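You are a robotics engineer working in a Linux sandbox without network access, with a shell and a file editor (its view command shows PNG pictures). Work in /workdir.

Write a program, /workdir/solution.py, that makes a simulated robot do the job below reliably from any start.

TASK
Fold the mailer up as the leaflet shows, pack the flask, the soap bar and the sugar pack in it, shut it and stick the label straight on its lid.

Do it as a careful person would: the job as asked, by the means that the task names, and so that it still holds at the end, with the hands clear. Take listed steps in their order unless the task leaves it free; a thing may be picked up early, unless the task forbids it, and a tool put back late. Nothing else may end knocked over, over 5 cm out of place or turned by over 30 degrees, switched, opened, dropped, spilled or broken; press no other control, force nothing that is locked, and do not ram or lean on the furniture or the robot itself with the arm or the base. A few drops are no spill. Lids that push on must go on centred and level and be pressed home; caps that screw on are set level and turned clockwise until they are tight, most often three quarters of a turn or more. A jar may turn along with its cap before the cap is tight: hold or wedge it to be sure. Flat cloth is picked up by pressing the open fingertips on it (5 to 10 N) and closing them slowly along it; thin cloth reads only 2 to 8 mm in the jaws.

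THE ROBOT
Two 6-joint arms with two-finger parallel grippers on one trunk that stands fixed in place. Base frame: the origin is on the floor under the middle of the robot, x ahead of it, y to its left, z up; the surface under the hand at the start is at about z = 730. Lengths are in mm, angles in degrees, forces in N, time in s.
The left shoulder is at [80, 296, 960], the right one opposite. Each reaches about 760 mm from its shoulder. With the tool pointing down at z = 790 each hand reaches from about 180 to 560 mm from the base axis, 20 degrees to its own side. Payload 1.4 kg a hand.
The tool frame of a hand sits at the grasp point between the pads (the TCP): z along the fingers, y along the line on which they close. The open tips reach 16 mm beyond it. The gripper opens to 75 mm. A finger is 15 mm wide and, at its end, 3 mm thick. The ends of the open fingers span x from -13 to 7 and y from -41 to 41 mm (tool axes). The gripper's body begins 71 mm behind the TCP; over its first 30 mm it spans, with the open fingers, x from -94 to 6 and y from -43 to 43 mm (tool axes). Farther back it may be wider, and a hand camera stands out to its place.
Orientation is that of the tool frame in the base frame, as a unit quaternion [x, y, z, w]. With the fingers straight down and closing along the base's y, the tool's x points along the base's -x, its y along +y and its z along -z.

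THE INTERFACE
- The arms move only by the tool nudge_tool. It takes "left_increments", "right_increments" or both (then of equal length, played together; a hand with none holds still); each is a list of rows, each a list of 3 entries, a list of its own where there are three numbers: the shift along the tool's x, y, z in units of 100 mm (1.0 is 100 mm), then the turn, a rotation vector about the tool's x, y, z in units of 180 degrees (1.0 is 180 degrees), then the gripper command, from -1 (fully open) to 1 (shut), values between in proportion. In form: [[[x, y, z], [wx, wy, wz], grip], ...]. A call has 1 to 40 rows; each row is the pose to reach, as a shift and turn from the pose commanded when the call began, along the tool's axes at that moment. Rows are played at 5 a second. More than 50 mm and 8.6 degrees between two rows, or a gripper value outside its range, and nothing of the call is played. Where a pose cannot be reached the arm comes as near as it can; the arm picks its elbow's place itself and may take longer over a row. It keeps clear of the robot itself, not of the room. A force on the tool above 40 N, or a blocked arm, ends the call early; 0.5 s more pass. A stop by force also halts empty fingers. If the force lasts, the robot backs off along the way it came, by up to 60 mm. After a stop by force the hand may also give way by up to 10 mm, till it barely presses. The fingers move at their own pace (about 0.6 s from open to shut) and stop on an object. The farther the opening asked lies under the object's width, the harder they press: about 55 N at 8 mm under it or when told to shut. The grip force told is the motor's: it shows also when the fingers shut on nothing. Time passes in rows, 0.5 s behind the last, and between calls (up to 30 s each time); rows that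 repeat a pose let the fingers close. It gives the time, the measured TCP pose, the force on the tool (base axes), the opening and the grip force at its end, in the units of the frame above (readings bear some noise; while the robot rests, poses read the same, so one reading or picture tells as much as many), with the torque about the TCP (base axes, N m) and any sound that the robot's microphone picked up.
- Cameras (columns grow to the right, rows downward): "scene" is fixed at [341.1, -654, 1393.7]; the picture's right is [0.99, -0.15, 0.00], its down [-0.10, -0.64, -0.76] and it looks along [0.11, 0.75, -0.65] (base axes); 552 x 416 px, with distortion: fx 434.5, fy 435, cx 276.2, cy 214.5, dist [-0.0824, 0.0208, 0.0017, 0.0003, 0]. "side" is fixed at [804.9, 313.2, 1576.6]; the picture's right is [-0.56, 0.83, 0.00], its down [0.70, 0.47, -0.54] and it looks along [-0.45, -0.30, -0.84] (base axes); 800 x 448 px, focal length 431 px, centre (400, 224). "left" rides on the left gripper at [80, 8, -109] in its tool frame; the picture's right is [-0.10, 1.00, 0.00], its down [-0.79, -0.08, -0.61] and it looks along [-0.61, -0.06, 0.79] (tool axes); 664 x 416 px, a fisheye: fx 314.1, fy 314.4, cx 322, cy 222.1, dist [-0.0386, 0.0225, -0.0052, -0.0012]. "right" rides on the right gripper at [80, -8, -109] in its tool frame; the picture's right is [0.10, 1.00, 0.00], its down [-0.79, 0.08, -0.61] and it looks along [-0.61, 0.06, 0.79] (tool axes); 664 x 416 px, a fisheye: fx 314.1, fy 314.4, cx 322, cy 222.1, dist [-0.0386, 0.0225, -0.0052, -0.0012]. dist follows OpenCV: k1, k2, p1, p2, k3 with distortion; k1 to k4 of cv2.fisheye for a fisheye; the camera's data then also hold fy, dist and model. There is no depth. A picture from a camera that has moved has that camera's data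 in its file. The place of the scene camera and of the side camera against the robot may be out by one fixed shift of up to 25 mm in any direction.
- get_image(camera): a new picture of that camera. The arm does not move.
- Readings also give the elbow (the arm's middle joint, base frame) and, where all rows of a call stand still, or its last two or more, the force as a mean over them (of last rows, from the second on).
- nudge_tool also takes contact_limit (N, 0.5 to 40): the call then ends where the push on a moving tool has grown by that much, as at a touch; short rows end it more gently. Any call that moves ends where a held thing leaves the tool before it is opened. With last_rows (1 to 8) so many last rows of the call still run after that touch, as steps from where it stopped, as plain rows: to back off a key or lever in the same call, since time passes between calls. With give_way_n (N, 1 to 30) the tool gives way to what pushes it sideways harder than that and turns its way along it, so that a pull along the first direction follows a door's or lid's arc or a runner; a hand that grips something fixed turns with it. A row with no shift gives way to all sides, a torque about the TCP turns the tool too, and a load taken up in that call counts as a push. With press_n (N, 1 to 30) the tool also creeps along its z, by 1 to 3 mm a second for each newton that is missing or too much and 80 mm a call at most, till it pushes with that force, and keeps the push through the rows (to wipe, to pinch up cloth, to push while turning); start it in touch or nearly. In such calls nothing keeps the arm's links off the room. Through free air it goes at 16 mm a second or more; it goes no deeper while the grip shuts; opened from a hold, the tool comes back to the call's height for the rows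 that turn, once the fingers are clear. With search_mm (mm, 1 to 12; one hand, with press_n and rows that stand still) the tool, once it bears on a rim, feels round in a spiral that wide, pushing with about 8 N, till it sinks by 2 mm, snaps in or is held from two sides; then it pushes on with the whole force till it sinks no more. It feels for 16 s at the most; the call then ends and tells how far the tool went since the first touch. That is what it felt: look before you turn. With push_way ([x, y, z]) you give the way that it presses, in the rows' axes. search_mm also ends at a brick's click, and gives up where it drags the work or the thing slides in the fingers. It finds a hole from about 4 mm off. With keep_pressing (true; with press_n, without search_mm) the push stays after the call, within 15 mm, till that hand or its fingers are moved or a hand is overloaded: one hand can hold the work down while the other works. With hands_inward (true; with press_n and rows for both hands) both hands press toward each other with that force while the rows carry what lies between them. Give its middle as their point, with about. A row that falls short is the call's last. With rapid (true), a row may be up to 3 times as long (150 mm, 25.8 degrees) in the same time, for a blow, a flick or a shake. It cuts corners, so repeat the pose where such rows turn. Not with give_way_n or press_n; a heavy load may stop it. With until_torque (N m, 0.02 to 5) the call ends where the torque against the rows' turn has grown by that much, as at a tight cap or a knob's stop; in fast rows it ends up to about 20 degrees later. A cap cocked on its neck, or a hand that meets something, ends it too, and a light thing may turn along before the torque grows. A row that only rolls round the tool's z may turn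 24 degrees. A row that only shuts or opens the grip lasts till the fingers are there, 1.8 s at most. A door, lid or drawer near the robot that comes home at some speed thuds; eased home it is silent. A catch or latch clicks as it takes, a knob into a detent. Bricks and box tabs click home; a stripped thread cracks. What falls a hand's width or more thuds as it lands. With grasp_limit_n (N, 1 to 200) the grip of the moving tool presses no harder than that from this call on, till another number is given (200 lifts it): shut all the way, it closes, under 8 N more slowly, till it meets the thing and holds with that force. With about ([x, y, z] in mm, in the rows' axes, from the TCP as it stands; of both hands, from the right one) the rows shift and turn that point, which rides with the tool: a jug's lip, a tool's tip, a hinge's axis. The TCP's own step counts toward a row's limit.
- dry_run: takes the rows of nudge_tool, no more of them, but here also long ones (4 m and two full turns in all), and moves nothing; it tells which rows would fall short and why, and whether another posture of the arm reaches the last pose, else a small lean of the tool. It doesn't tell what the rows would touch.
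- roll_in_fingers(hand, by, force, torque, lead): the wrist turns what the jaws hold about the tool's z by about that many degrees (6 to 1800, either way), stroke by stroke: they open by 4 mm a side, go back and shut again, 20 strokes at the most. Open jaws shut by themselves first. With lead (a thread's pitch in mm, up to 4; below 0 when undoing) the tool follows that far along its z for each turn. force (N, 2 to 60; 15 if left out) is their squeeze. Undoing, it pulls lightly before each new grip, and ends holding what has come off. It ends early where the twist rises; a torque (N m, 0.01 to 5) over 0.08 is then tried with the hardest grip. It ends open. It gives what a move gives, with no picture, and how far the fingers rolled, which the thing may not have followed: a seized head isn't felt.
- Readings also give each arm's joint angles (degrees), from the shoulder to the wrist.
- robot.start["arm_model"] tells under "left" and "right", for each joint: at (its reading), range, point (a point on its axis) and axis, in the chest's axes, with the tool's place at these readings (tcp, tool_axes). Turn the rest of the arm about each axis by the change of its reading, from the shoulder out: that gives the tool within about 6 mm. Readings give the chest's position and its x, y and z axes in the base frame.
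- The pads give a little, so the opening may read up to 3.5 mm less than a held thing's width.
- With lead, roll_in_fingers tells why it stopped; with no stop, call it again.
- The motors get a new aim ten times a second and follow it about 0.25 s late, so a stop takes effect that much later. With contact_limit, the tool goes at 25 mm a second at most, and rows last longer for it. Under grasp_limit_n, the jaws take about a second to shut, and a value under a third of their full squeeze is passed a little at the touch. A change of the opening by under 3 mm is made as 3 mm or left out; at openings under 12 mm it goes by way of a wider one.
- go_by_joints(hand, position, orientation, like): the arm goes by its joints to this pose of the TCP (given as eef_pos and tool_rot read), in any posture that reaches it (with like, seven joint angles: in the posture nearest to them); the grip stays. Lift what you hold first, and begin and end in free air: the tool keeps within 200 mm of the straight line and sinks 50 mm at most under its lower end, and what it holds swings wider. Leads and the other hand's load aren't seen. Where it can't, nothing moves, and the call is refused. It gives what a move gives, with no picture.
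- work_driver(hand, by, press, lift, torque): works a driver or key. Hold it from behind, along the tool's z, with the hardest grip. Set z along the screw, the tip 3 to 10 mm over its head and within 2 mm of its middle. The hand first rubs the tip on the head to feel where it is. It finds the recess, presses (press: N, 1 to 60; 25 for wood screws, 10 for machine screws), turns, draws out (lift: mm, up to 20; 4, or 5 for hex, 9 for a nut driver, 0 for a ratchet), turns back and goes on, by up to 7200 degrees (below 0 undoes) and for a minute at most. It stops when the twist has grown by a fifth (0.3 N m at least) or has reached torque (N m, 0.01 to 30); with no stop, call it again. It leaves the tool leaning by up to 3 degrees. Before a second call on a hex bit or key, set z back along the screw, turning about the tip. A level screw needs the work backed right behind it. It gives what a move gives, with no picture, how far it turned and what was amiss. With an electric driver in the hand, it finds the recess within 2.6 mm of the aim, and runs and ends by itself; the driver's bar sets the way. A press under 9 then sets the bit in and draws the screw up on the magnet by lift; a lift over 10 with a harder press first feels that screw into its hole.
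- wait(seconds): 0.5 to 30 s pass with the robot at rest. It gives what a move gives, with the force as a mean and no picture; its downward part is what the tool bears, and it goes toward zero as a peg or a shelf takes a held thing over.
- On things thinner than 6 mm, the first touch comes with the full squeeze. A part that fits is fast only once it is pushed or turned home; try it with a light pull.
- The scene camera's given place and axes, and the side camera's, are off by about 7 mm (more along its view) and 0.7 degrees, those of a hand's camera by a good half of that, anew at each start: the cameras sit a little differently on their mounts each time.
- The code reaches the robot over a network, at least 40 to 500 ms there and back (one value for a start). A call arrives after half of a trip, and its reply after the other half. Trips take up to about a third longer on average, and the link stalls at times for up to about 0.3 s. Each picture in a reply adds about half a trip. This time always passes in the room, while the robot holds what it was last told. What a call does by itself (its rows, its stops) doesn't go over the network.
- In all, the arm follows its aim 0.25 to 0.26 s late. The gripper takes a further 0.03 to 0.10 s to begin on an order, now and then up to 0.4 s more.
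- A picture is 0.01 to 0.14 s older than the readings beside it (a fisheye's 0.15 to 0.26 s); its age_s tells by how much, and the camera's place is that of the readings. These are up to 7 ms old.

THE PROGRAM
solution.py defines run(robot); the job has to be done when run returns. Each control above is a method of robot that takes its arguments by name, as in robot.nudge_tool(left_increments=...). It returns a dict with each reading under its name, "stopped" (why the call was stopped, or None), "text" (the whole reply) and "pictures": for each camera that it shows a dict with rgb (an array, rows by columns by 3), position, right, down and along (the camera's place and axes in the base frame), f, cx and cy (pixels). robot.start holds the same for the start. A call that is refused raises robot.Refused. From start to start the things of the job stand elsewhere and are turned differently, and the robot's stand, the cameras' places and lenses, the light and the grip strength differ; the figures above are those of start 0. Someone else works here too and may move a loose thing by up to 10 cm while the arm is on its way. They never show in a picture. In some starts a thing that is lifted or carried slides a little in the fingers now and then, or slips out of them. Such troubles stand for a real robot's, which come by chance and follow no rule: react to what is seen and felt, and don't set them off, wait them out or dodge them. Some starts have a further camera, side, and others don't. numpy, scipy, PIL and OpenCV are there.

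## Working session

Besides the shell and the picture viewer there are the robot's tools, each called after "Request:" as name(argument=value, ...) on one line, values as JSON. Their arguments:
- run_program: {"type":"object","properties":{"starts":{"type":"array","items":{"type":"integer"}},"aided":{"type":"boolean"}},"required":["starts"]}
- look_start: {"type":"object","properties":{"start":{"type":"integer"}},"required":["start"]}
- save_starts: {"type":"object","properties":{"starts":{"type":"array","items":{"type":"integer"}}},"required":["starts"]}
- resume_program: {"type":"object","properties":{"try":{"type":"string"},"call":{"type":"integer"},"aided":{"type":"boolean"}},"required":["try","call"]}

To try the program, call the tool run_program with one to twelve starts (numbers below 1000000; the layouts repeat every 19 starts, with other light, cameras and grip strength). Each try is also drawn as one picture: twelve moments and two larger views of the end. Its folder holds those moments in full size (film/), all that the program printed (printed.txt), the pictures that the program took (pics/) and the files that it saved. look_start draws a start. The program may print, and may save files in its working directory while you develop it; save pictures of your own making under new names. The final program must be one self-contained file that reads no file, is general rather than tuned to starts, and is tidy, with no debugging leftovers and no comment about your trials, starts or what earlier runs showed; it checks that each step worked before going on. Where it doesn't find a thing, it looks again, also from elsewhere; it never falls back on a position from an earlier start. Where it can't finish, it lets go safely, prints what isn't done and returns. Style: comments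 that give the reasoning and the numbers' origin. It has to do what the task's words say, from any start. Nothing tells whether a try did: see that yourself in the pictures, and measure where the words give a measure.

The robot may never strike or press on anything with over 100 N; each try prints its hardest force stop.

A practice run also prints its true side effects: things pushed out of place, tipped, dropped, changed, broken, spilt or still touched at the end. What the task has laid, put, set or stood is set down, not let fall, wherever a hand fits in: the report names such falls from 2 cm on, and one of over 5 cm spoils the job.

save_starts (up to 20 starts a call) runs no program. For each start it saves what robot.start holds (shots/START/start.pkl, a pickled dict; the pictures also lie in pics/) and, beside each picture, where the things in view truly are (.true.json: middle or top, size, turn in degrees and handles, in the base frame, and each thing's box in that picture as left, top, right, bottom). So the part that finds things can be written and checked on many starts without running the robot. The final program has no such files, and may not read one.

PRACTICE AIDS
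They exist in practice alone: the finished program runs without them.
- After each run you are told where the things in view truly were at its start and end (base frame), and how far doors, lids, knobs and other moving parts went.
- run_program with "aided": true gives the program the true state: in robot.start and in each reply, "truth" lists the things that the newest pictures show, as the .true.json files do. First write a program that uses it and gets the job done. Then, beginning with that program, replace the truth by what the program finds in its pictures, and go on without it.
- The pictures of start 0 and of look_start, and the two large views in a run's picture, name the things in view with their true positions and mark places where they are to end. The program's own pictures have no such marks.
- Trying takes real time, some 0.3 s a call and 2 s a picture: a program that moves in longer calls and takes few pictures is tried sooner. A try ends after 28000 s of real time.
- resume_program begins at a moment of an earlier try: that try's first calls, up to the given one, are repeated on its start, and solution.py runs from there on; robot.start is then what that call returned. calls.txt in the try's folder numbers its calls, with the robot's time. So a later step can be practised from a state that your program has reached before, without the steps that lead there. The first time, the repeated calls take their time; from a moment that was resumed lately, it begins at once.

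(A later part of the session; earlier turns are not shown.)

View /workdir/v/a.png

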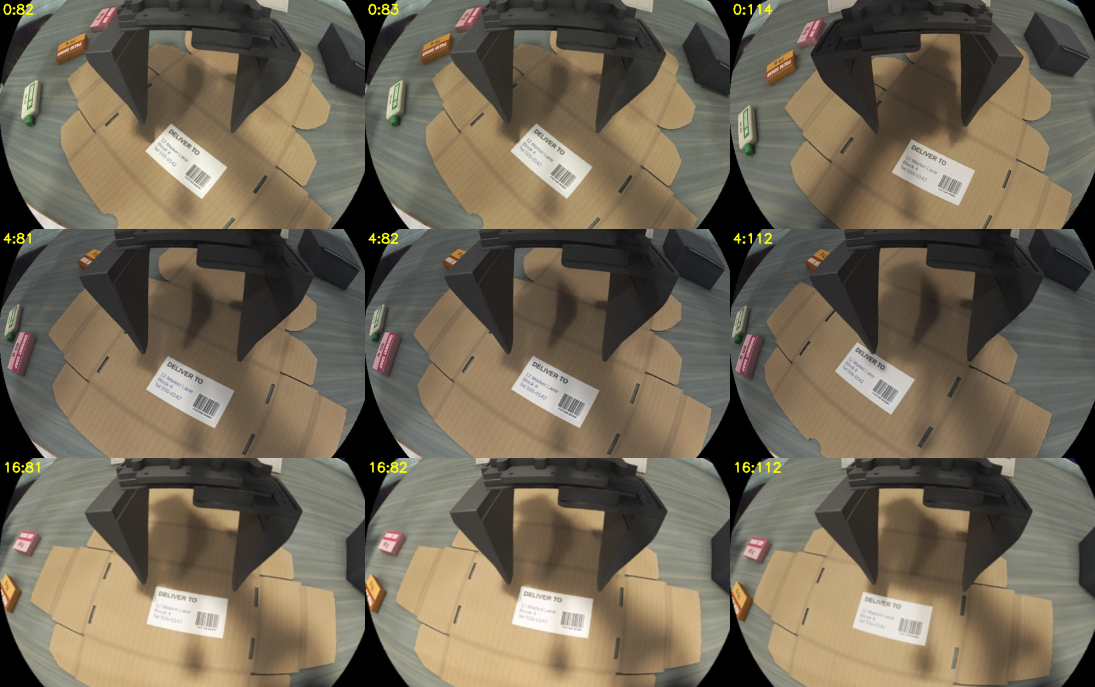

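```bash
cd /workdir && python3 - <<'E'
import sys; sys.path.insert(0,'/workdir/tools')
from ed import *
put('pack',"    def smooth_label(self",None,'''    def press_label(self, L):
        """Press the label down all over, a fingertip's width at a time. Rubbing would drag the box along."""
        spots = [(X * way, Y) for Y, way in ((0, 1), (-16, -1), (16, 1)) for X in (0, 17, 34, -17, -34)]

        def place(bearing, pitch, spot):
            return L @ pose([*spot, 0], upright(bearing, pitch)) @ pose([-5 * np.sign(pitch), 0, -16])

        def rating(hand, *touch):
            corners = [place(*touch, (X, Y)) for X in (-34, 34) for Y in (-16, 16)]
            return self.rate(hand, [(T, 0, TIP) for T in corners] + [(pose(30 * UP) @ T, 0) for T in corners])

        hand, *touch = self.choose([(hand, bearing, pitch) for pitch in (0, 20, 40) for hand in (nearer(L), other(nearer(L)))
                                    for bearing in (-90, 0, 180, 90)], rating, 'the laid label')
        self.park(other(hand))
        self.travel(hand, pose(30 * UP) @ place(*touch, spots[0]), 0)
        for spot in spots:
            T = place(*touch, spot)
            self.go(hand, pose(15 * UP) @ T, T, speed=8)
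            self.go(hand, T, push=-7 * UP)
            self.go(hand, T, pose(15 * UP) @ T, speed=5)
''')
sub('job',"self.smooth_label(self.find_label(hand))","self.press_label(self.find_label(hand))")
sub('job',"askew = yaw(inv(self.find_label(hand)) @ self.tracker.M)","askew = wrap(2 * yaw(inv(self.find_label(hand)) @ self.tracker.M)) / 2      # its two ends look much alike")
sub('job',"'rubbing the label down'","'pressing the label down'")
E
python3 tools/build.py all && tools/mocks.sh 2 5 7 10 13 15 16 17 && N=4 tools/mocksum.sh 2 5 7 10 13 15 16 17 | grep -v c1.[23]
```

```text
== 2 mock ok, calls 773, 53 s slides 0
== 5 mock ok, calls 760, 50 s slides 0
== 7 mock ok, calls 745, 52 s slides 0
== 10 mock ok, calls 757, 50 s slides 0
== 13 mock ok, calls 779, 61 s slides 0
== 15 mock ok, calls 797, 64 s slides 0
[452] BAD left ['press_tabs:1610', 'seat:1618'] {'plat': -31}
== 16 mock ok, calls 756, 59 s slides 0
[268] left front ear 90 30 10 -0.3
[272] BAD left ['fold_front_ear:1469', 'crease_end:2229'] {'guard': -4}
== 17 mock ok, calls 742, 49 s slides 0
```

Request:
run_program(starts=[2,3,5,8,9,15,20,23,26,31,35,37], aided=true)

```text
start 2: the program ran to its end; ended at 2311 s after 919 calls; force stops 0; side effects: none; picture: runs/086_start2/film.png
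truly, at the start (base frame, mm): mailer middle [356.0, 137.0, 731.0], turned -130.0 degrees; flask middle [368.0, 407.0, 740.0], turned 121.0 degrees; mailer inside top [359.0, 135.0, 733.0], turned -130.0 degrees; soap bar middle [594.0, 221.0, 740.0], turned -85.0 degrees; sugar pack middle [521.0, 373.0, 740.0], turned 175.0 degrees; label middle [368.0, -313.0, 805.0], turned -117.0 degrees; mailer right wall top middle [247.0, 6.0, 731.0], turned to 0.0 degrees (shut 90.0, open 0.0); mailer right outer wall middle [270.0, 33.0, 731.0], turned to -0.0 degrees (shut 90.0, open 0.0); mailer right inner wall middle [226.0, -20.0, 731.0], turned to 0.0 degrees (shut 90.0, open 0.0); mailer right back ear middle [344.0, -17.0, 731.0], turned to 0.0 degrees (shut 90.0, open 0.0); mailer left front ear middle [368.0, 291.0, 731.0], turned to -0.0 degrees (shut 90.0, open 0.0); mailer right front ear middle [207.0, 97.0, 731.0], turned to -0.0 degrees (shut 90.0, open 0.0); mailer front wall middle [287.0, 195.0, 731.0], turned to 0.0 degrees (shut 90.0, open 0.0); mailer right lid wing middle [421.0, -67.0, 731.0], turned to 0.0 degrees (shut 90.0, open 0.0); mailer left outer wall middle [442.0, 241.0, 731.0], turned to -0.0 degrees (shut 90.0, open 0.0); mailer back wall middle [426.0, 79.0, 731.0], turned to -0.0 degrees (shut 90.0, open 0.0)
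truly, at the end (base frame, mm): mailer middle [369.0, 43.0, 731.0], turned -89.0 degrees; flask middle [379.0, 41.0, 743.0], turned -180.0 degrees; mailer inside top [373.0, 43.0, 733.0], turned -89.0 degrees; soap bar middle [386.0, -14.0, 743.0], turned -178.0 degrees; sugar pack middle [382.0, 99.0, 743.0], turned -180.0 degrees; label middle [372.0, 29.0, 794.0], turned -89.0 degrees; label feeder middle [422.0, -340.0, 767.0], turned -117.0 degrees; mailer left wall top middle [367.0, 144.0, 795.0], turned to 81.1 degrees (shut 90.0, open 0.0); mailer left front ear middle [334.0, 143.0, 762.0], turned to 89.5 degrees (shut 90.0, open 0.0); mailer left outer wall middle [367.0, 147.0, 763.0], turned to 89.6 degrees (shut 90.0, open 0.0); mailer left inner wall middle [367.0, 140.0, 765.0], turned to 98.2 degrees (shut 90.0, open 0.0); mailer left lid wing middle [368.0, 133.0, 769.0], turned to 95.7 degrees (shut 90.0, open 0.0); mailer left back ear middle [400.0, 144.0, 761.0], turned to 89.5 degrees (shut 90.0, open 0.0); mailer right wall top middle [371.0, -57.0, 795.0], turned to 80.4 degrees (shut 90.0, open 0.0); mailer right front ear middle [338.0, -57.0, 762.0], turned to 89.5 degrees (shut 90.0, open 0.0); mailer lid middle [370.0, 43.0, 792.0], turned to 91.4 degrees (shut 90.0, open 0.0)
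truly, parts that move: mailer right wall top turns from 90 (shut) to 0 (open) degrees: 0 at the start, -2.8 to 98.1 on the way, 80.4 at the end; mailer right outer wall turns from 90 (shut) to 0 (open) degrees: -0 at the start, -0.4 to 90.4 on the way, 89.6 at the end; mailer right inner wall turns from 90 (shut) to 0 (open) degrees: 0 at the start, 0 to 112.3 on the way, 98.8 at the end; mailer right back ear turns from 90 (shut) to 0 (open) degrees: 0 at the start, 0 to 171.4 on the way, 89.5 at the end; mailer left front ear turns from 90 (shut) to 0 (open) degrees: -0 at the start, -10.3 to 172 on the way, 89.5 at the end; mailer right front ear turns from 90 (shut) to 0 (open) degrees: -0 at the start, -10.3 to 172 on the way, 89.5 at the end; mailer front wall turns from 90 (shut) to 0 (open) degrees: 0 at the start, 0 to 141.2 on the way, 89.4 at the end; mailer right lid wing turns from 90 (shut) to 0 (open) degrees: 0 at the start, -1.4 to 162.6 on the way, 97.2 at the end

start 3: the program ran to its end; ended at 3304 s after 1560 calls; force stops 0; side effects: po box lid is still touched; po box flap is still touched; po box left dust is still touched; picture: runs/086_start3/film.png
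truly, at the start (base frame, mm): mailer middle [279.0, 22.0, 731.0], turned -87.0 degrees; flask middle [273.0, 367.0, 740.0], turned 125.0 degrees; mailer inside top [283.0, 22.0, 733.0], turned -87.0 degrees; soap bar middle [460.0, 218.0, 740.0], turned -92.0 degrees; sugar pack middle [591.0, 226.0, 740.0], turned -151.0 degrees; label middle [549.0, -324.0, 805.0], turned -121.0 degrees; mailer right outer wall middle [287.0, -113.0, 731.0], turned to 0.0 degrees (shut 90.0, open 0.0); mailer right back ear middle [376.0, -99.0, 731.0], turned to 0.0 degrees (shut 90.0, open 0.0); mailer right wall top middle [289.0, -148.0, 731.0], turned to -0.0 degrees (shut 90.0, open 0.0); mailer right inner wall middle [291.0, -182.0, 732.0], turned to 0.0 degrees (shut 90.0, open 0.0); mailer left back ear middle [361.0, 153.0, 731.0], turned to 0.0 degrees (shut 90.0, open 0.0); mailer left wall top middle [269.0, 192.0, 731.0], turned to -0.0 degrees (shut 90.0, open 0.0); mailer left inner wall middle [267.0, 226.0, 732.0], turned to 0.0 degrees (shut 90.0, open 0.0); mailer left outer wall middle [271.0, 157.0, 731.0], turned to 0.0 degrees (shut 90.0, open 0.0); mailer right front ear middle [198.0, -109.0, 731.0], turned to -0.0 degrees (shut 90.0, open 0.0); mailer back wall middle [370.0, 27.0, 731.0], turned to -0.0 degrees (shut 90.0, open 0.0)
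truly, at the end (base frame, mm): mailer middle [368.0, -18.0, 732.0], turned -95.0 degrees; flask middle [378.0, -21.0, 743.0], turned 174.0 degrees; mailer inside top [372.0, -19.0, 733.0], turned -95.0 degrees; soap bar middle [379.0, -78.0, 743.0], turned -3.0 degrees; sugar pack middle [383.0, 35.0, 743.0], turned 172.0 degrees; label middle [549.0, -324.0, 805.0], turned -121.0 degrees; mailer left lid wing middle [438.0, 92.0, 853.0], turned to -1.0 degrees (shut 90.0, open 0.0); mailer tuck flap middle [402.0, -21.0, 915.0], turned to 78.0 degrees (shut 90.0, open 0.0); mailer left wall top middle [376.0, 82.0, 795.0], turned to 84.0 degrees (shut 90.0, open 0.0); mailer lid middle [428.0, -23.0, 852.0], turned to 0.0 degrees (shut 90.0, open 0.0); mailer left back ear middle [409.0, 79.0, 762.0], turned to 89.5 degrees (shut 90.0, open 0.0); mailer right lid wing middle [419.0, -138.0, 853.0], turned to 0.4 degrees (shut 90.0, open 0.0); mailer left inner wall middle [376.0, 78.0, 764.0], turned to 95.4 degrees (shut 90.0, open 0.0); mailer left outer wall middle [376.0, 85.0, 763.0], turned to 89.6 degrees (shut 90.0, open 0.0); mailer back wall middle [427.0, -23.0, 763.0], turned to 89.2 degrees (shut 90.0, open 0.0); mailer left front ear middle [343.0, 84.0, 762.0], turned to 89.5 degrees (shut 90.0, open 0.0)
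truly, parts that move: mailer right outer wall turns from 90 (shut) to 0 (open) degrees: 0 at the start, -0.1 to 90.4 on the way, 89.6 at the end; mailer right back ear turns from 90 (shut) to 0 (open) degrees: 0 at the start, 0 to 172 on the way, 89.5 at the end; mailer right wall top turns from 90 (shut) to 0 (open) degrees: -0 at the start, -3 to 113.3 on the way, 80.5 at the end; mailer right inner wall turns from 90 (shut) to 0 (open) degrees: 0 at the start, -4.2 to 114.7 on the way, 98.7 at the end; mailer left back ear turns from 90 (shut) to 0 (open) degrees: 0 at the start, 0 to 172 on the way, 89.5 at the end; mailer left wall top turns from 90 (shut) to 0 (open) degrees: -0 at the start, -3.1 to 106.4 on the way, 84 at the end; mailer left inner wall turns from 90 (shut) to 0 (open) degrees: 0 at the start, -13 to 115.6 on the way, 95.4 at the end; mailer left outer wall turns from 90 (shut) to 0 (open) degrees: 0 at the start, -0.4 to 90.4 on the way, 89.6 at the end

start 5: the program ran to its end; ended at 2060 s after 864 calls; force stops 0; side effects: none; picture: runs/086_start5/film.png
truly, at the start (base frame, mm): mailer middle [300.0, -69.0, 731.0], turned -109.0 degrees; flask middle [366.0, 363.0, 740.0], turned 14.0 degrees; mailer inside top [304.0, -70.0, 733.0], turned -109.0 degrees; soap bar middle [527.0, 206.0, 740.0], turned -82.0 degrees; sugar pack middle [340.0, 210.0, 740.0], turned 99.0 degrees; label middle [388.0, -403.0, 805.0], turned -102.0 degrees; mailer left inner wall middle [367.0, 124.0, 731.0], turned to 0.0 degrees (shut 90.0, open 0.0); mailer back wall middle [385.0, -99.0, 731.0], turned to -0.0 degrees (shut 90.0, open 0.0); mailer right outer wall middle [256.0, -196.0, 731.0], turned to -0.0 degrees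 (shut 90.0, open 0.0); mailer left wall top middle [356.0, 92.0, 731.0], turned to 0.0 degrees (shut 90.0, open 0.0); mailer right back ear middle [343.0, -217.0, 731.0], turned to 0.0 degrees (shut 90.0, open 0.0); mailer front wall middle [215.0, -39.0, 731.0], turned to 0.0 degrees (shut 90.0, open 0.0); mailer left outer wall middle [344.0, 59.0, 731.0], turned to -0.0 degrees (shut 90.0, open 0.0); mailer right wall top middle [244.0, -229.0, 731.0], turned to 0.0 degrees (shut 90.0, open 0.0); mailer left front ear middle [257.0, 80.0, 731.0], turned to -0.0 degrees (shut 90.0, open 0.0); mailer right front ear middle [174.0, -159.0, 731.0], turned to -0.0 degrees (shut 90.0, open 0.0)
truly, at the end (base frame, mm): mailer middle [379.0, -2.0, 731.0], turned -88.0 degrees; flask middle [388.0, -2.0, 743.0], turned 1.0 degrees; mailer inside top [383.0, -1.0, 733.0], turned -88.0 degrees; soap bar middle [393.0, -58.0, 743.0], turned 2.0 degrees; sugar pack middle [390.0, 56.0, 743.0], turned -180.0 degrees; label middle [382.0, -17.0, 794.0], turned -88.0 degrees; label feeder middle [447.0, -415.0, 767.0], turned -102.0 degrees; mailer right wall top middle [382.0, -102.0, 795.0], turned to 80.5 degrees (shut 90.0, open 0.0); mailer right front ear middle [349.0, -103.0, 762.0], turned to 89.5 degrees (shut 90.0, open 0.0); mailer left wall top middle [376.0, 99.0, 795.0], turned to 81.8 degrees (shut 90.0, open 0.0); mailer right outer wall middle [382.0, -105.0, 763.0], turned to 89.6 degrees (shut 90.0, open 0.0); mailer right inner wall middle [382.0, -98.0, 765.0], turned to 98.8 degrees (shut 90.0, open 0.0); mailer right lid wing middle [382.0, -90.0, 769.0], turned to 98.3 degrees (shut 90.0, open 0.0); mailer right back ear middle [414.0, -101.0, 761.0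], turned to 89.5 degrees (shut 90.0, open 0.0); mailer left front ear middle [343.0, 98.0, 762.0], turned to 89.5 degrees (shut 90.0, open 0.0); mailer left outer wall middle [376.0, 102.0, 763.0], turned to 89.6 degrees (shut 90.0, open 0.0)
truly, parts that move: mailer left inner wall turns from 90 (shut) to 0 (open) degrees: 0 at the start, 0 to 120.8 on the way, 97.5 at the end; mailer back wall turns from 90 (shut) to 0 (open) degrees: -0 at the start, -0.1 to 91.2 on the way, 90.9 at the end; mailer right outer wall turns from 90 (shut) to 0 (open) degrees: -0 at the start, -0.1 to 89.9 on the way, 89.6 at the end; mailer left wall top turns from 90 (shut) to 0 (open) degrees: 0 at the start, -3.1 to 101.5 on the way, 81.8 at the end; mailer right back ear turns from 90 (shut) to 0 (open) degrees: 0 at the start, 0 to 167.9 on the way, 89.5 at the end; mailer front wall turns from 90 (shut) to 0 (open) degrees: 0 at the start, 0 to 141.4 on the way, 89.4 at the end; mailer left outer wall turns from 90 (shut) to 0 (open) degrees: -0 at the start, -0.1 to 90.4 on the way, 89.6 at the end; mailer right wall top turns from 90 (shut) to 0 (open) degrees: 0 at the start, -3 to 106.1 on the way, 80.5 at the end

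start 8: the program ran to its end; ended at 2494 s after 935 calls; force stops 0; side effects: none; picture: runs/086_start8/film.png
truly, at the start (base frame, mm): mailer middle [236.0, -50.0, 731.0], turned -100.0 degrees; flask middle [293.0, 355.0, 740.0], turned 125.0 degrees; mailer inside top [240.0, -51.0, 733.0], turned -100.0 degrees; soap bar middle [430.0, 192.0, 740.0], turned -173.0 degrees; sugar pack middle [452.0, 344.0, 740.0], turned 125.0 degrees; label middle [375.0, -287.0, 805.0], turned -125.0 degrees; mailer back wall middle [326.0, -66.0, 731.0], turned to -0.0 degrees (shut 90.0, open 0.0); mailer lid middle [413.0, -82.0, 731.0], turned to -0.0 degrees (shut 90.0, open 0.0); mailer right back ear middle [302.0, -190.0, 731.0], turned to 0.0 degrees (shut 90.0, open 0.0); mailer left inner wall middle [272.0, 151.0, 731.0], turned to 0.0 degrees (shut 90.0, open 0.0); mailer right lid wing middle [393.0, -196.0, 731.0], turned to 0.0 degrees (shut 90.0, open 0.0); mailer right outer wall middle [212.0, -183.0, 731.0], turned to -0.0 degrees (shut 90.0, open 0.0); mailer left wall top middle [266.0, 117.0, 731.0], turned to 0.0 degrees (shut 90.0, open 0.0); mailer left back ear middle [346.0, 58.0, 731.0], turned to 0.0 degrees (shut 90.0, open 0.0); mailer left lid wing middle [434.0, 31.0, 731.0], turned to 0.0 degrees (shut 90.0, open 0.0); mailer right wall top middle [206.0, -218.0, 731.0], turned to 0.0 degrees (shut 90.0, open 0.0)
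truly, at the end (base frame, mm): mailer middle [350.0, 67.0, 731.0], turned -77.0 degrees; flask middle [355.0, 71.0, 743.0], turned -167.0 degrees; mailer inside top [354.0, 68.0, 733.0], turned -77.0 degrees; soap bar middle [373.0, 17.0, 743.0], turned -166.0 degrees; sugar pack middle [351.0, 126.0, 743.0], turned -170.0 degrees; label middle [354.0, -264.0, 730.0], turned -127.0 degrees; label feeder middle [425.0, -321.0, 767.0], turned -125.0 degrees; mailer right wall top middle [373.0, -30.0, 795.0], turned to 80.6 degrees (shut 90.0, open 0.0); mailer right outer wall middle [374.0, -34.0, 763.0], turned to 89.6 degrees (shut 90.0, open 0.0); mailer right inner wall middle [372.0, -27.0, 765.0], turned to 98.7 degrees (shut 90.0, open 0.0); mailer right back ear middle [404.0, -23.0, 761.0], turned to 89.5 degrees (shut 90.0, open 0.0); mailer left wall top middle [327.0, 165.0, 795.0], turned to 81.7 degrees (shut 90.0, open 0.0); mailer left outer wall middle [327.0, 168.0, 763.0], turned to 89.6 degrees (shut 90.0, open 0.0); mailer left back ear middle [359.0, 172.0, 761.0], turned to 89.5 degrees (shut 90.0, open 0.0); mailer left inner wall middle [328.0, 161.0, 764.0], turned to 97.6 degrees (shut 90.0, open 0.0); mailer left lid wing middle [331.0, 154.0, 769.0], turned to 98.2 degrees (shut 90.0, open 0.0)
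truly, parts that move: mailer back wall turns from 90 (shut) to 0 (open) degrees: -0 at the start, -0.2 to 91.2 on the way, 90.8 at the end; mailer lid turns from 90 (shut) to 0 (open) degrees: -0 at the start, -1.8 to 91.5 on the way, 91.5 at the end; mailer right back ear turns from 90 (shut) to 0 (open) degrees: 0 at the start, 0 to 163.1 on the way, 89.5 at the end; mailer left inner wall turns from 90 (shut) to 0 (open) degrees: 0 at the start, -6.7 to 123 on the way, 97.6 at the end; mailer right lid wing turns from 90 (shut) to 0 (open) degrees: 0 at the start, 0 to 162.7 on the way, 97.3 at the end; mailer right outer wall turns from 90 (shut) to 0 (open) degrees: -0 at the start, -0 to 89.8 on the way, 89.6 at the end; mailer left wall top turns from 90 (shut) to 0 (open) degrees: 0 at the start, -2.9 to 106.2 on the way, 81.7 at the end; mailer left back ear turns from 90 (shut) to 0 (open) degrees: 0 at the start, 0 to 156.3 on the way, 89.5 at the end

start 9: the program ran to its end; ended at 2654 s after 1024 calls; force stops 0; side effects: none; picture: runs/086_start9/film.png
truly, at the start (base frame, mm): mailer middle [243.0, 152.0, 731.0], turned -82.0 degrees; flask middle [220.0, 512.0, 740.0], turned 95.0 degrees; mailer inside top [247.0, 153.0, 733.0], turned -82.0 degrees; soap bar middle [499.0, 383.0, 740.0], turned 90.0 degrees; sugar pack middle [399.0, 474.0, 740.0], turned -50.0 degrees; label middle [378.0, -180.0, 805.0], turned -91.0 degrees; mailer right outer wall middle [261.0, 18.0, 731.0], turned to -0.0 degrees (shut 90.0, open 0.0); mailer right wall top middle [266.0, -16.0, 731.0], turned to 0.0 degrees (shut 90.0, open 0.0); mailer right inner wall middle [270.0, -50.0, 731.0], turned to 0.0 degrees (shut 90.0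, open 0.0); mailer right back ear middle [348.0, 39.0, 731.0], turned to 0.0 degrees (shut 90.0, open 0.0); mailer right front ear middle [172.0, 16.0, 731.0], turned to -0.0 degrees (shut 90.0, open 0.0); mailer back wall middle [333.0, 164.0, 731.0], turned to -0.0 degrees (shut 90.0, open 0.0); mailer right lid wing middle [437.0, 61.0, 731.0], turned to 0.0 degrees (shut 90.0, open 0.0); mailer front wall middle [154.0, 140.0, 731.0], turned to 0.0 degrees (shut 90.0, open 0.0); mailer left inner wall middle [217.0, 355.0, 731.0], turned to 0.0 degrees (shut 90.0, open 0.0); mailer left wall top middle [221.0, 321.0, 731.0], turned to 0.0 degrees (shut 90.0, open 0.0)
truly, at the end (base frame, mm): mailer middle [344.0, 81.0, 731.0], turned -82.0 degrees; flask middle [349.0, 80.0, 743.0], turned 8.0 degrees; mailer inside top [348.0, 81.0, 733.0], turned -82.0 degrees; soap bar middle [363.0, 24.0, 743.0], turned 8.0 degrees; sugar pack middle [351.0, 139.0, 743.0], turned 8.0 degrees; label middle [350.0, 53.0, 794.0], turned -85.0 degrees; mailer left wall top middle [330.0, 180.0, 795.0], turned to 81.6 degrees (shut 90.0, open 0.0); mailer left outer wall middle [330.0, 183.0, 763.0], turned to 89.6 degrees (shut 90.0, open 0.0); mailer left inner wall middle [330.0, 176.0, 764.0], turned to 97.7 degrees (shut 90.0, open 0.0); mailer left back ear middle [362.0, 184.0, 761.0], turned to 89.5 degrees (shut 90.0, open 0.0); mailer left front ear middle [297.0, 175.0, 762.0], turned to 89.5 degrees (shut 90.0, open 0.0); mailer left lid wing middle [332.0, 169.0, 769.0], turned to 98.3 degrees (shut 90.0, open 0.0); label feeder middle [438.0, -180.0, 767.0], turned -91.0 degrees; mailer lid middle [344.0, 81.0, 792.0], turned to 91.4 degrees (shut 90.0, open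 0.0); mailer back wall middle [402.0, 89.0, 763.0], turned to 90.9 degrees (shut 90.0, open 0.0); mailer front wall middle [285.0, 73.0, 763.0], turned to 89.4 degrees (shut 90.0, open 0.0)
truly, parts that move: mailer right outer wall turns from 90 (shut) to 0 (open) degrees: -0 at the start, -0.8 to 89.8 on the way, 89.6 at the end; mailer right wall top turns from 90 (shut) to 0 (open) degrees: 0 at the start, -3 to 99.7 on the way, 80.7 at the end; mailer right inner wall turns from 90 (shut) to 0 (open) degrees: 0 at the start, 0 to 106.7 on the way, 98.5 at the end; mailer right back ear turns from 90 (shut) to 0 (open) degrees: 0 at the start, 0 to 172 on the way, 89.5 at the end; mailer right front ear turns from 90 (shut) to 0 (open) degrees: -0 at the start, -11.9 to 172 on the way, 89.5 at the end; mailer back wall turns from 90 (shut) to 0 (open) degrees: -0 at the start, -0.3 to 91.2 on the way, 90.9 at the end; mailer right lid wing turns from 90 (shut) to 0 (open) degrees: 0 at the start, 0 to 163.9 on the way, 98.1 at the end; mailer front wall turns from 90 (shut) to 0 (open) degrees: 0 at the start, 0 to 141.9 on the way, 89.4 at the end

start 15: the program ran to its end; ended at 2462 s after 1040 calls; force stops 0; side effects: none; picture: runs/086_start15/film.png
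truly, at the start (base frame, mm): mailer middle [275.0, 162.0, 731.0], turned -84.0 degrees; flask middle [353.0, 447.0, 740.0], turned 4.0 degrees; mailer inside top [279.0, 162.0, 733.0], turned -84.0 degrees; soap bar middle [491.0, 427.0, 740.0], turned 73.0 degrees; sugar pack middle [225.0, 452.0, 740.0], turned -96.0 degrees; label middle [243.0, -300.0, 805.0], turned -65.0 degrees; mailer right outer wall middle [290.0, 28.0, 731.0], turned to -0.0 degrees (shut 90.0, open 0.0); mailer left inner wall middle [252.0, 365.0, 731.0], turned to 0.0 degrees (shut 90.0, open 0.0); mailer right wall top middle [294.0, -7.0, 731.0], turned to 0.0 degrees (shut 90.0, open 0.0); mailer right front ear middle [200.0, 27.0, 731.0], turned to -0.0 degrees (shut 90.0, open 0.0); mailer left wall top middle [256.0, 331.0, 731.0], turned to 0.0 degrees (shut 90.0, open 0.0); mailer right inner wall middle [298.0, -41.0, 731.0], turned to 0.0 degrees (shut 90.0, open 0.0); mailer right back ear middle [378.0, 47.0, 731.0], turned to 0.0 degrees (shut 90.0, open 0.0); mailer left outer wall middle [260.0, 296.0, 731.0], turned to -0.0 degrees (shut 90.0, open 0.0); mailer left back ear middle [350.0, 297.0, 731.0], turned to 0.0 degrees (shut 90.0, open 0.0); mailer front wall middle [185.0, 152.0, 731.0], turned to 0.0 degrees (shut 90.0, open 0.0)
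truly, at the end (base frame, mm): mailer middle [333.0, 34.0, 731.0], turned -77.0 degrees; flask middle [342.0, 30.0, 743.0], turned 13.0 degrees; mailer inside top [337.0, 35.0, 733.0], turned -77.0 degrees; soap bar middle [358.0, -19.0, 743.0], turned 13.0 degrees; sugar pack middle [333.0, 88.0, 743.0], turned -168.0 degrees; label middle [338.0, 21.0, 794.0], turned -80.0 degrees; label feeder middle [298.0, -274.0, 767.0], turned -65.0 degrees; mailer left wall top middle [310.0, 132.0, 795.0], turned to 82.7 degrees (shut 90.0, open 0.0); mailer left outer wall middle [310.0, 135.0, 763.0], turned to 89.6 degrees (shut 90.0, open 0.0); mailer left back ear middle [342.0, 139.0, 761.0], turned to 89.5 degrees (shut 90.0, open 0.0); mailer left inner wall middle [311.0, 128.0, 764.0], turned to 96.6 degrees (shut 90.0, open 0.0); mailer left lid wing middle [314.0, 121.0, 769.0], turned to 97.1 degrees (shut 90.0, open 0.0); mailer right wall top middle [356.0, -63.0, 795.0], turned to 81.5 degrees (shut 90.0, open 0.0); mailer right front ear middle [324.0, -71.0, 762.0], turned to 90.0 degrees (shut 90.0, open 0.0); mailer right outer wall middle [357.0, -67.0, 763.0], turned to 89.6 degrees (shut 90.0, open 0.0); mailer right inner wall middle [355.0, -60.0, 765.0], turned to 97.7 degrees (shut 90.0, open 0.0)
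truly, parts that move: mailer right outer wall turns from 90 (shut) to 0 (open) degrees: -0 at the start, -0 to 90.4 on the way, 89.6 at the end; mailer left inner wall turns from 90 (shut) to 0 (open) degrees: 0 at the start, -14.2 to 121.4 on the way, 96.6 at the end; mailer right wall top turns from 90 (shut) to 0 (open) degrees: 0 at the start, -3 to 115.6 on the way, 81.5 at the end; mailer right front ear turns from 90 (shut) to 0 (open) degrees: -0 at the start, -12.9 to 172 on the way, 90 at the end; mailer left wall top turns from 90 (shut) to 0 (open) degrees: 0 at the start, -2.8 to 118.4 on the way, 82.7 at the end; mailer right inner wall turns from 90 (shut) to 0 (open) degrees: 0 at the start, -10.4 to 112.6 on the way, 97.7 at the end; mailer right back ear turns from 90 (shut) to 0 (open) degrees: 0 at the start, 0 to 172 on the way, 90 at the end; mailer left outer wall turns from 90 (shut) to 0 (open) degrees: -0 at the start, -0.1 to 90.4 on the way, 89.6 at the end

start 20: the program ran to its end; ended at 1846 s after 684 calls; force stops 0; side effects: none; picture: runs/086_start20/film.png
truly, at the start (base frame, mm): mailer middle [359.0, 7.0, 731.0], turned -103.0 degrees; flask middle [289.0, 307.0, 740.0], turned -63.0 degrees; mailer inside top [363.0, 6.0, 733.0], turned -103.0 degrees; soap bar middle [563.0, 183.0, 740.0], turned 19.0 degrees; sugar pack middle [430.0, 386.0, 740.0], turned -178.0 degrees; label middle [481.0, -375.0, 805.0], turned -118.0 degrees; mailer left front ear middle [301.0, 150.0, 731.0], turned to -0.0 degrees (shut 90.0, open 0.0); mailer left inner wall middle [406.0, 205.0, 731.0], turned to 0.0 degrees (shut 90.0, open 0.0); mailer left wall top middle [398.0, 172.0, 731.0], turned to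 0.0 degrees (shut 90.0, open 0.0); label feeder middle [534.0, -403.0, 767.0], turned -118.0 degrees; mailer left outer wall middle [390.0, 138.0, 731.0], turned to -0.0 degrees (shut 90.0, open 0.0); mailer left back ear middle [475.0, 109.0, 731.0], turned to 0.0 degrees (shut 90.0, open 0.0); mailer front wall middle [271.0, 27.0, 731.0], turned to 0.0 degrees (shut 90.0, open 0.0); mailer back wall middle [447.0, -14.0, 731.0], turned to -0.0 degrees (shut 90.0, open 0.0); mailer right inner wall middle [312.0, -192.0, 731.0], turned to 0.0 degrees (shut 90.0, open 0.0); mailer left lid wing middle [561.0, 77.0, 731.0], turned to 0.0 degrees (shut 90.0, open 0.0)
truly, at the end (base frame, mm): mailer middle [365.0, -21.0, 731.0], turned -91.0 degrees; flask middle [266.0, 239.0, 740.0], turned -84.0 degrees; mailer inside top [369.0, -21.0, 733.0], turned -91.0 degrees; soap bar middle [375.0, -77.0, 743.0], turned -1.0 degrees; sugar pack middle [373.0, 35.0, 743.0], turned 177.0 degrees; label middle [481.0, -375.0, 805.0], turned -118.0 degrees; mailer left front ear middle [334.0, 79.0, 762.0], turned to 89.6 degrees (shut 90.0, open 0.0); mailer left wall top middle [367.0, 79.0, 795.0], turned to 81.4 degrees (shut 90.0, open 0.0); mailer left outer wall middle [367.0, 82.0, 763.0], turned to 89.6 degrees (shut 90.0, open 0.0); mailer left inner wall middle [366.0, 75.0, 765.0], turned to 97.9 degrees (shut 90.0, open 0.0); mailer left lid wing middle [427.0, 93.0, 853.0], turned to 0.1 degrees (shut 90.0, open 0.0); mailer left back ear middle [400.0, 78.0, 762.0], turned to 89.6 degrees (shut 90.0, open 0.0); mailer right lid wing middle [424.0, -137.0, 853.0], turned to 0.2 degrees (shut 90.0, open 0.0); mailer front wall middle [306.0, -20.0, 763.0],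 turned to 89.4 degrees (shut 90.0, open 0.0); label feeder middle [534.0, -403.0, 767.0], turned -118.0 degrees; mailer right wall top middle [364.0, -121.0, 795.0], turned to 80.3 degrees (shut 90.0, open 0.0)
truly, parts that move: mailer left front ear turns from 90 (shut) to 0 (open) degrees: -0 at the start, -11 to 171.9 on the way, 89.6 at the end; mailer left inner wall turns from 90 (shut) to 0 (open) degrees: 0 at the start, 0 to 119.9 on the way, 97.9 at the end; mailer left wall top turns from 90 (shut) to 0 (open) degrees: 0 at the start, -2.8 to 101.7 on the way, 81.4 at the end; mailer left outer wall turns from 90 (shut) to 0 (open) degrees: -0 at the start, -0.1 to 90.4 on the way, 89.6 at the end; mailer left back ear turns from 90 (shut) to 0 (open) degrees: 0 at the start, 0 to 172 on the way, 89.6 at the end; mailer front wall turns from 90 (shut) to 0 (open) degrees: 0 at the start, 0 to 141.5 on the way, 89.4 at the end; mailer back wall turns from 90 (shut) to 0 (open) degrees: -0 at the start, -0.2 to 89.3 on the way, 89.3 at the end; mailer right inner wall turns from 90 (shut) to 0 (open) degrees: 0 at the start, 0 to 111.9 on the way, 98.9 at the end

start 23: the program ran to its end; ended at 3300 s after 2082 calls; force stops 0; side effects: po sugar is still touched; picture: runs/086_start23/film.png
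truly, at the start (base frame, mm): mailer middle [370.0, -72.0, 731.0], turned -112.0 degrees; flask middle [427.0, 319.0, 740.0], turned -148.0 degrees; mailer inside top [373.0, -74.0, 733.0], turned -112.0 degrees; soap bar middle [370.0, 218.0, 740.0], turned -178.0 degrees; sugar pack middle [587.0, 138.0, 740.0], turned 60.0 degrees; label middle [586.0, -353.0, 805.0], turned -101.0 degrees; mailer right outer wall middle [320.0, -198.0, 731.0], turned to -0.0 degrees (shut 90.0, open 0.0); mailer front wall middle [286.0, -39.0, 731.0], turned to 0.0 degrees (shut 90.0, open 0.0); mailer right front ear middle [240.0, -156.0, 731.0], turned to -0.0 degrees (shut 90.0, open 0.0); mailer right wall top middle [307.0, -230.0, 731.0], turned to 0.0 degrees (shut 90.0, open 0.0); mailer right back ear middle [406.0, -222.0, 731.0], turned to 0.0 degrees (shut 90.0, open 0.0); mailer back wall middle [454.0, -106.0, 731.0], turned to -0.0 degrees (shut 90.0, open 0.0); mailer right inner wall middle [294.0, -262.0, 731.0], turned to 0.0 degrees (shut 90.0, open 0.0); mailer left front ear middle [333.0, 78.0, 731.0], turned to -0.0 degrees (shut 90.0, open 0.0); mailer left outer wall middle [420.0, 53.0, 731.0], turned to -0.0 degrees (shut 90.0, open 0.0); mailer right lid wing middle [494.0, -246.0, 731.0], turned to 0.0 degrees (shut 90.0, open 0.0)
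truly, at the end (base frame, mm): mailer middle [376.0, -106.0, 731.0], turned -99.0 degrees; flask middle [427.0, 319.0, 740.0], turned -148.0 degrees; mailer inside top [379.0, -107.0, 733.0], turned -99.0 degrees; soap bar middle [379.0, -162.0, 743.0], turned 171.0 degrees; sugar pack middle [547.0, 176.0, 740.0], turned 78.0 degrees; label middle [586.0, -353.0, 805.0], turned -101.0 degrees; mailer left lid wing middle [454.0, -2.0, 853.0], turned to 0.3 degrees (shut 90.0, open 0.0); mailer left back ear middle [424.0, -13.0, 762.0], turned to 89.5 degrees (shut 90.0, open 0.0); mailer right lid wing middle [417.0, -230.0, 853.0], turned to -0.4 degrees (shut 90.0, open 0.0); mailer left outer wall middle [392.0, -4.0, 763.0], turned to 89.6 degrees (shut 90.0, open 0.0); mailer left wall top middle [391.0, -7.0, 795.0], turned to 87.4 degrees (shut 90.0, open 0.0); mailer left inner wall middle [391.0, -11.0, 764.0], turned to 93.0 degrees (shut 90.0, open 0.0); mailer left front ear middle [359.0, -2.0, 762.0], turned to 89.5 degrees (shut 90.0, open 0.0); mailer right wall top middle [360.0, -205.0, 795.0], turned to 80.3 degrees (shut 90.0, open 0.0); mailer right outer wall middle [359.0, -208.0, 763.0], turned to 89.6 degrees (shut 90.0, open 0.0); mailer right front ear middle [327.0, -200.0, 762.0], turned to 89.5 degrees (shut 90.0, open 0.0)
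truly, parts that move: mailer right outer wall turns from 90 (shut) to 0 (open) degrees: -0 at the start, -0 to 90.4 on the way, 89.6 at the end; mailer front wall turns from 90 (shut) to 0 (open) degrees: 0 at the start, 0 to 141.2 on the way, 89.9 at the end; mailer right front ear turns from 90 (shut) to 0 (open) degrees: -0 at the start, -10.2 to 172 on the way, 89.5 at the end; mailer right wall top turns from 90 (shut) to 0 (open) degrees: 0 at the start, -2.7 to 106.1 on the way, 80.3 at the end; mailer right back ear turns from 90 (shut) to 0 (open) degrees: 0 at the start, 0 to 172 on the way, 89.6 at the end; mailer back wall turns from 90 (shut) to 0 (open) degrees: -0 at the start, -0.2 to 91.3 on the way, 89.3 at the end; mailer right inner wall turns from 90 (shut) to 0 (open) degrees: 0 at the start, -1.1 to 141.8 on the way, 99 at the end; mailer left front ear turns from 90 (shut) to 0 (open) degrees: -0 at the start, -10.2 to 172 on the way, 89.5 at the end

start 26: the program ran to its end; ended at 2066 s after 858 calls; force stops 0; side effects: none; picture: runs/086_start26/film.png
truly, at the start (base frame, mm): mailer middle [311.0, -53.0, 731.0], turned -98.0 degrees; flask middle [297.0, 385.0, 740.0], turned 133.0 degrees; mailer inside top [315.0, -53.0, 733.0], turned -98.0 degrees; soap bar middle [556.0, 238.0, 740.0], turned 155.0 degrees; sugar pack middle [401.0, 263.0, 740.0], turned 10.0 degrees; label middle [304.0, -356.0, 805.0], turned -110.0 degrees; mailer right outer wall middle [292.0, -187.0, 731.0], turned to -0.0 degrees (shut 90.0, open 0.0); mailer back wall middle [401.0, -66.0, 731.0], turned to -0.0 degrees (shut 90.0, open 0.0); mailer right back ear middle [382.0, -190.0, 731.0], turned to 0.0 degrees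 (shut 90.0, open 0.0); mailer right wall top middle [287.0, -221.0, 731.0], turned to 0.0 degrees (shut 90.0, open 0.0); mailer front wall middle [222.0, -40.0, 731.0], turned to 0.0 degrees (shut 90.0, open 0.0); mailer right front ear middle [205.0, -165.0, 731.0], turned to -0.0 degrees (shut 90.0, open 0.0); mailer left inner wall middle [340.0, 149.0, 731.0], turned to 0.0 degrees (shut 90.0, open 0.0); mailer left wall top middle [335.0, 115.0, 731.0], turned to 0.0 degrees (shut 90.0, open 0.0); mailer right inner wall middle [282.0, -255.0, 731.0], turned to 0.0 degrees (shut 90.0, open 0.0); mailer left outer wall middle [330.0, 81.0, 731.0], turned to -0.0 degrees (shut 90.0, open 0.0)
truly, at the end (base frame, mm): mailer middle [389.0, 22.0, 731.0], turned -91.0 degrees; mailer inside top [393.0, 22.0, 733.0], turned -91.0 degrees; soap bar middle [401.0, -36.0, 743.0], turned -180.0 degrees; sugar pack middle [404.0, 76.0, 743.0], turned -3.0 degrees; label middle [389.0, 7.0, 794.0], turned -91.0 degrees; label feeder middle [360.0, -377.0, 767.0], turned -110.0 degrees; mailer left wall top middle [392.0, 122.0, 795.0], turned to 81.7 degrees (shut 90.0, open 0.0); mailer left front ear middle [358.0, 123.0, 762.0], turned to 89.5 degrees (shut 90.0, open 0.0); mailer left outer wall middle [392.0, 125.0, 763.0], turned to 89.6 degrees (shut 90.0, open 0.0); mailer left inner wall middle [391.0, 118.0, 764.0], turned to 97.6 degrees (shut 90.0, open 0.0); mailer left lid wing middle [392.0, 110.0, 769.0], turned to 98.2 degrees (shut 90.0, open 0.0); mailer right wall top middle [386.0, -78.0, 795.0], turned to 80.6 degrees (shut 90.0, open 0.0); mailer left back ear middle [424.0, 121.0, 761.0], turned to 89.5 degrees (shut 90.0, open 0.0); mailer right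 front ear middle [353.0, -78.0, 762.0], turned to 89.5 degrees (shut 90.0, open 0.0); mailer right outer wall middle [386.0, -82.0, 763.0], turned to 89.6 degrees (shut 90.0, open 0.0); mailer right inner wall middle [386.0, -75.0, 765.0], turned to 98.7 degrees (shut 90.0, open 0.0)
truly, parts that move: mailer right outer wall turns from 90 (shut) to 0 (open) degrees: -0 at the start, -0 to 90.4 on the way, 89.6 at the end; mailer back wall turns from 90 (shut) to 0 (open) degrees: -0 at the start, -0.1 to 91.2 on the way, 90.8 at the end; mailer right back ear turns from 90 (shut) to 0 (open) degrees: 0 at the start, 0 to 172 on the way, 89.5 at the end; mailer right wall top turns from 90 (shut) to 0 (open) degrees: 0 at the start, -2.8 to 100.5 on the way, 80.6 at the end; mailer front wall turns from 90 (shut) to 0 (open) degrees: 0 at the start, 0 to 141.1 on the way, 89.4 at the end; mailer right front ear turns from 90 (shut) to 0 (open) degrees: -0 at the start, -10.1 to 172 on the way, 89.5 at the end; mailer left inner wall turns from 90 (shut) to 0 (open) degrees: 0 at the start, 0 to 120.3 on the way, 97.6 at the end; mailer left wall top turns from 90 (shut) to 0 (open) degrees: 0 at the start, -3 to 98.6 on the way, 81.7 at the end

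start 31: the program ran to its end; ended at 2070 s after 809 calls; force stops 0; side effects: none; picture: runs/086_start31/film.png
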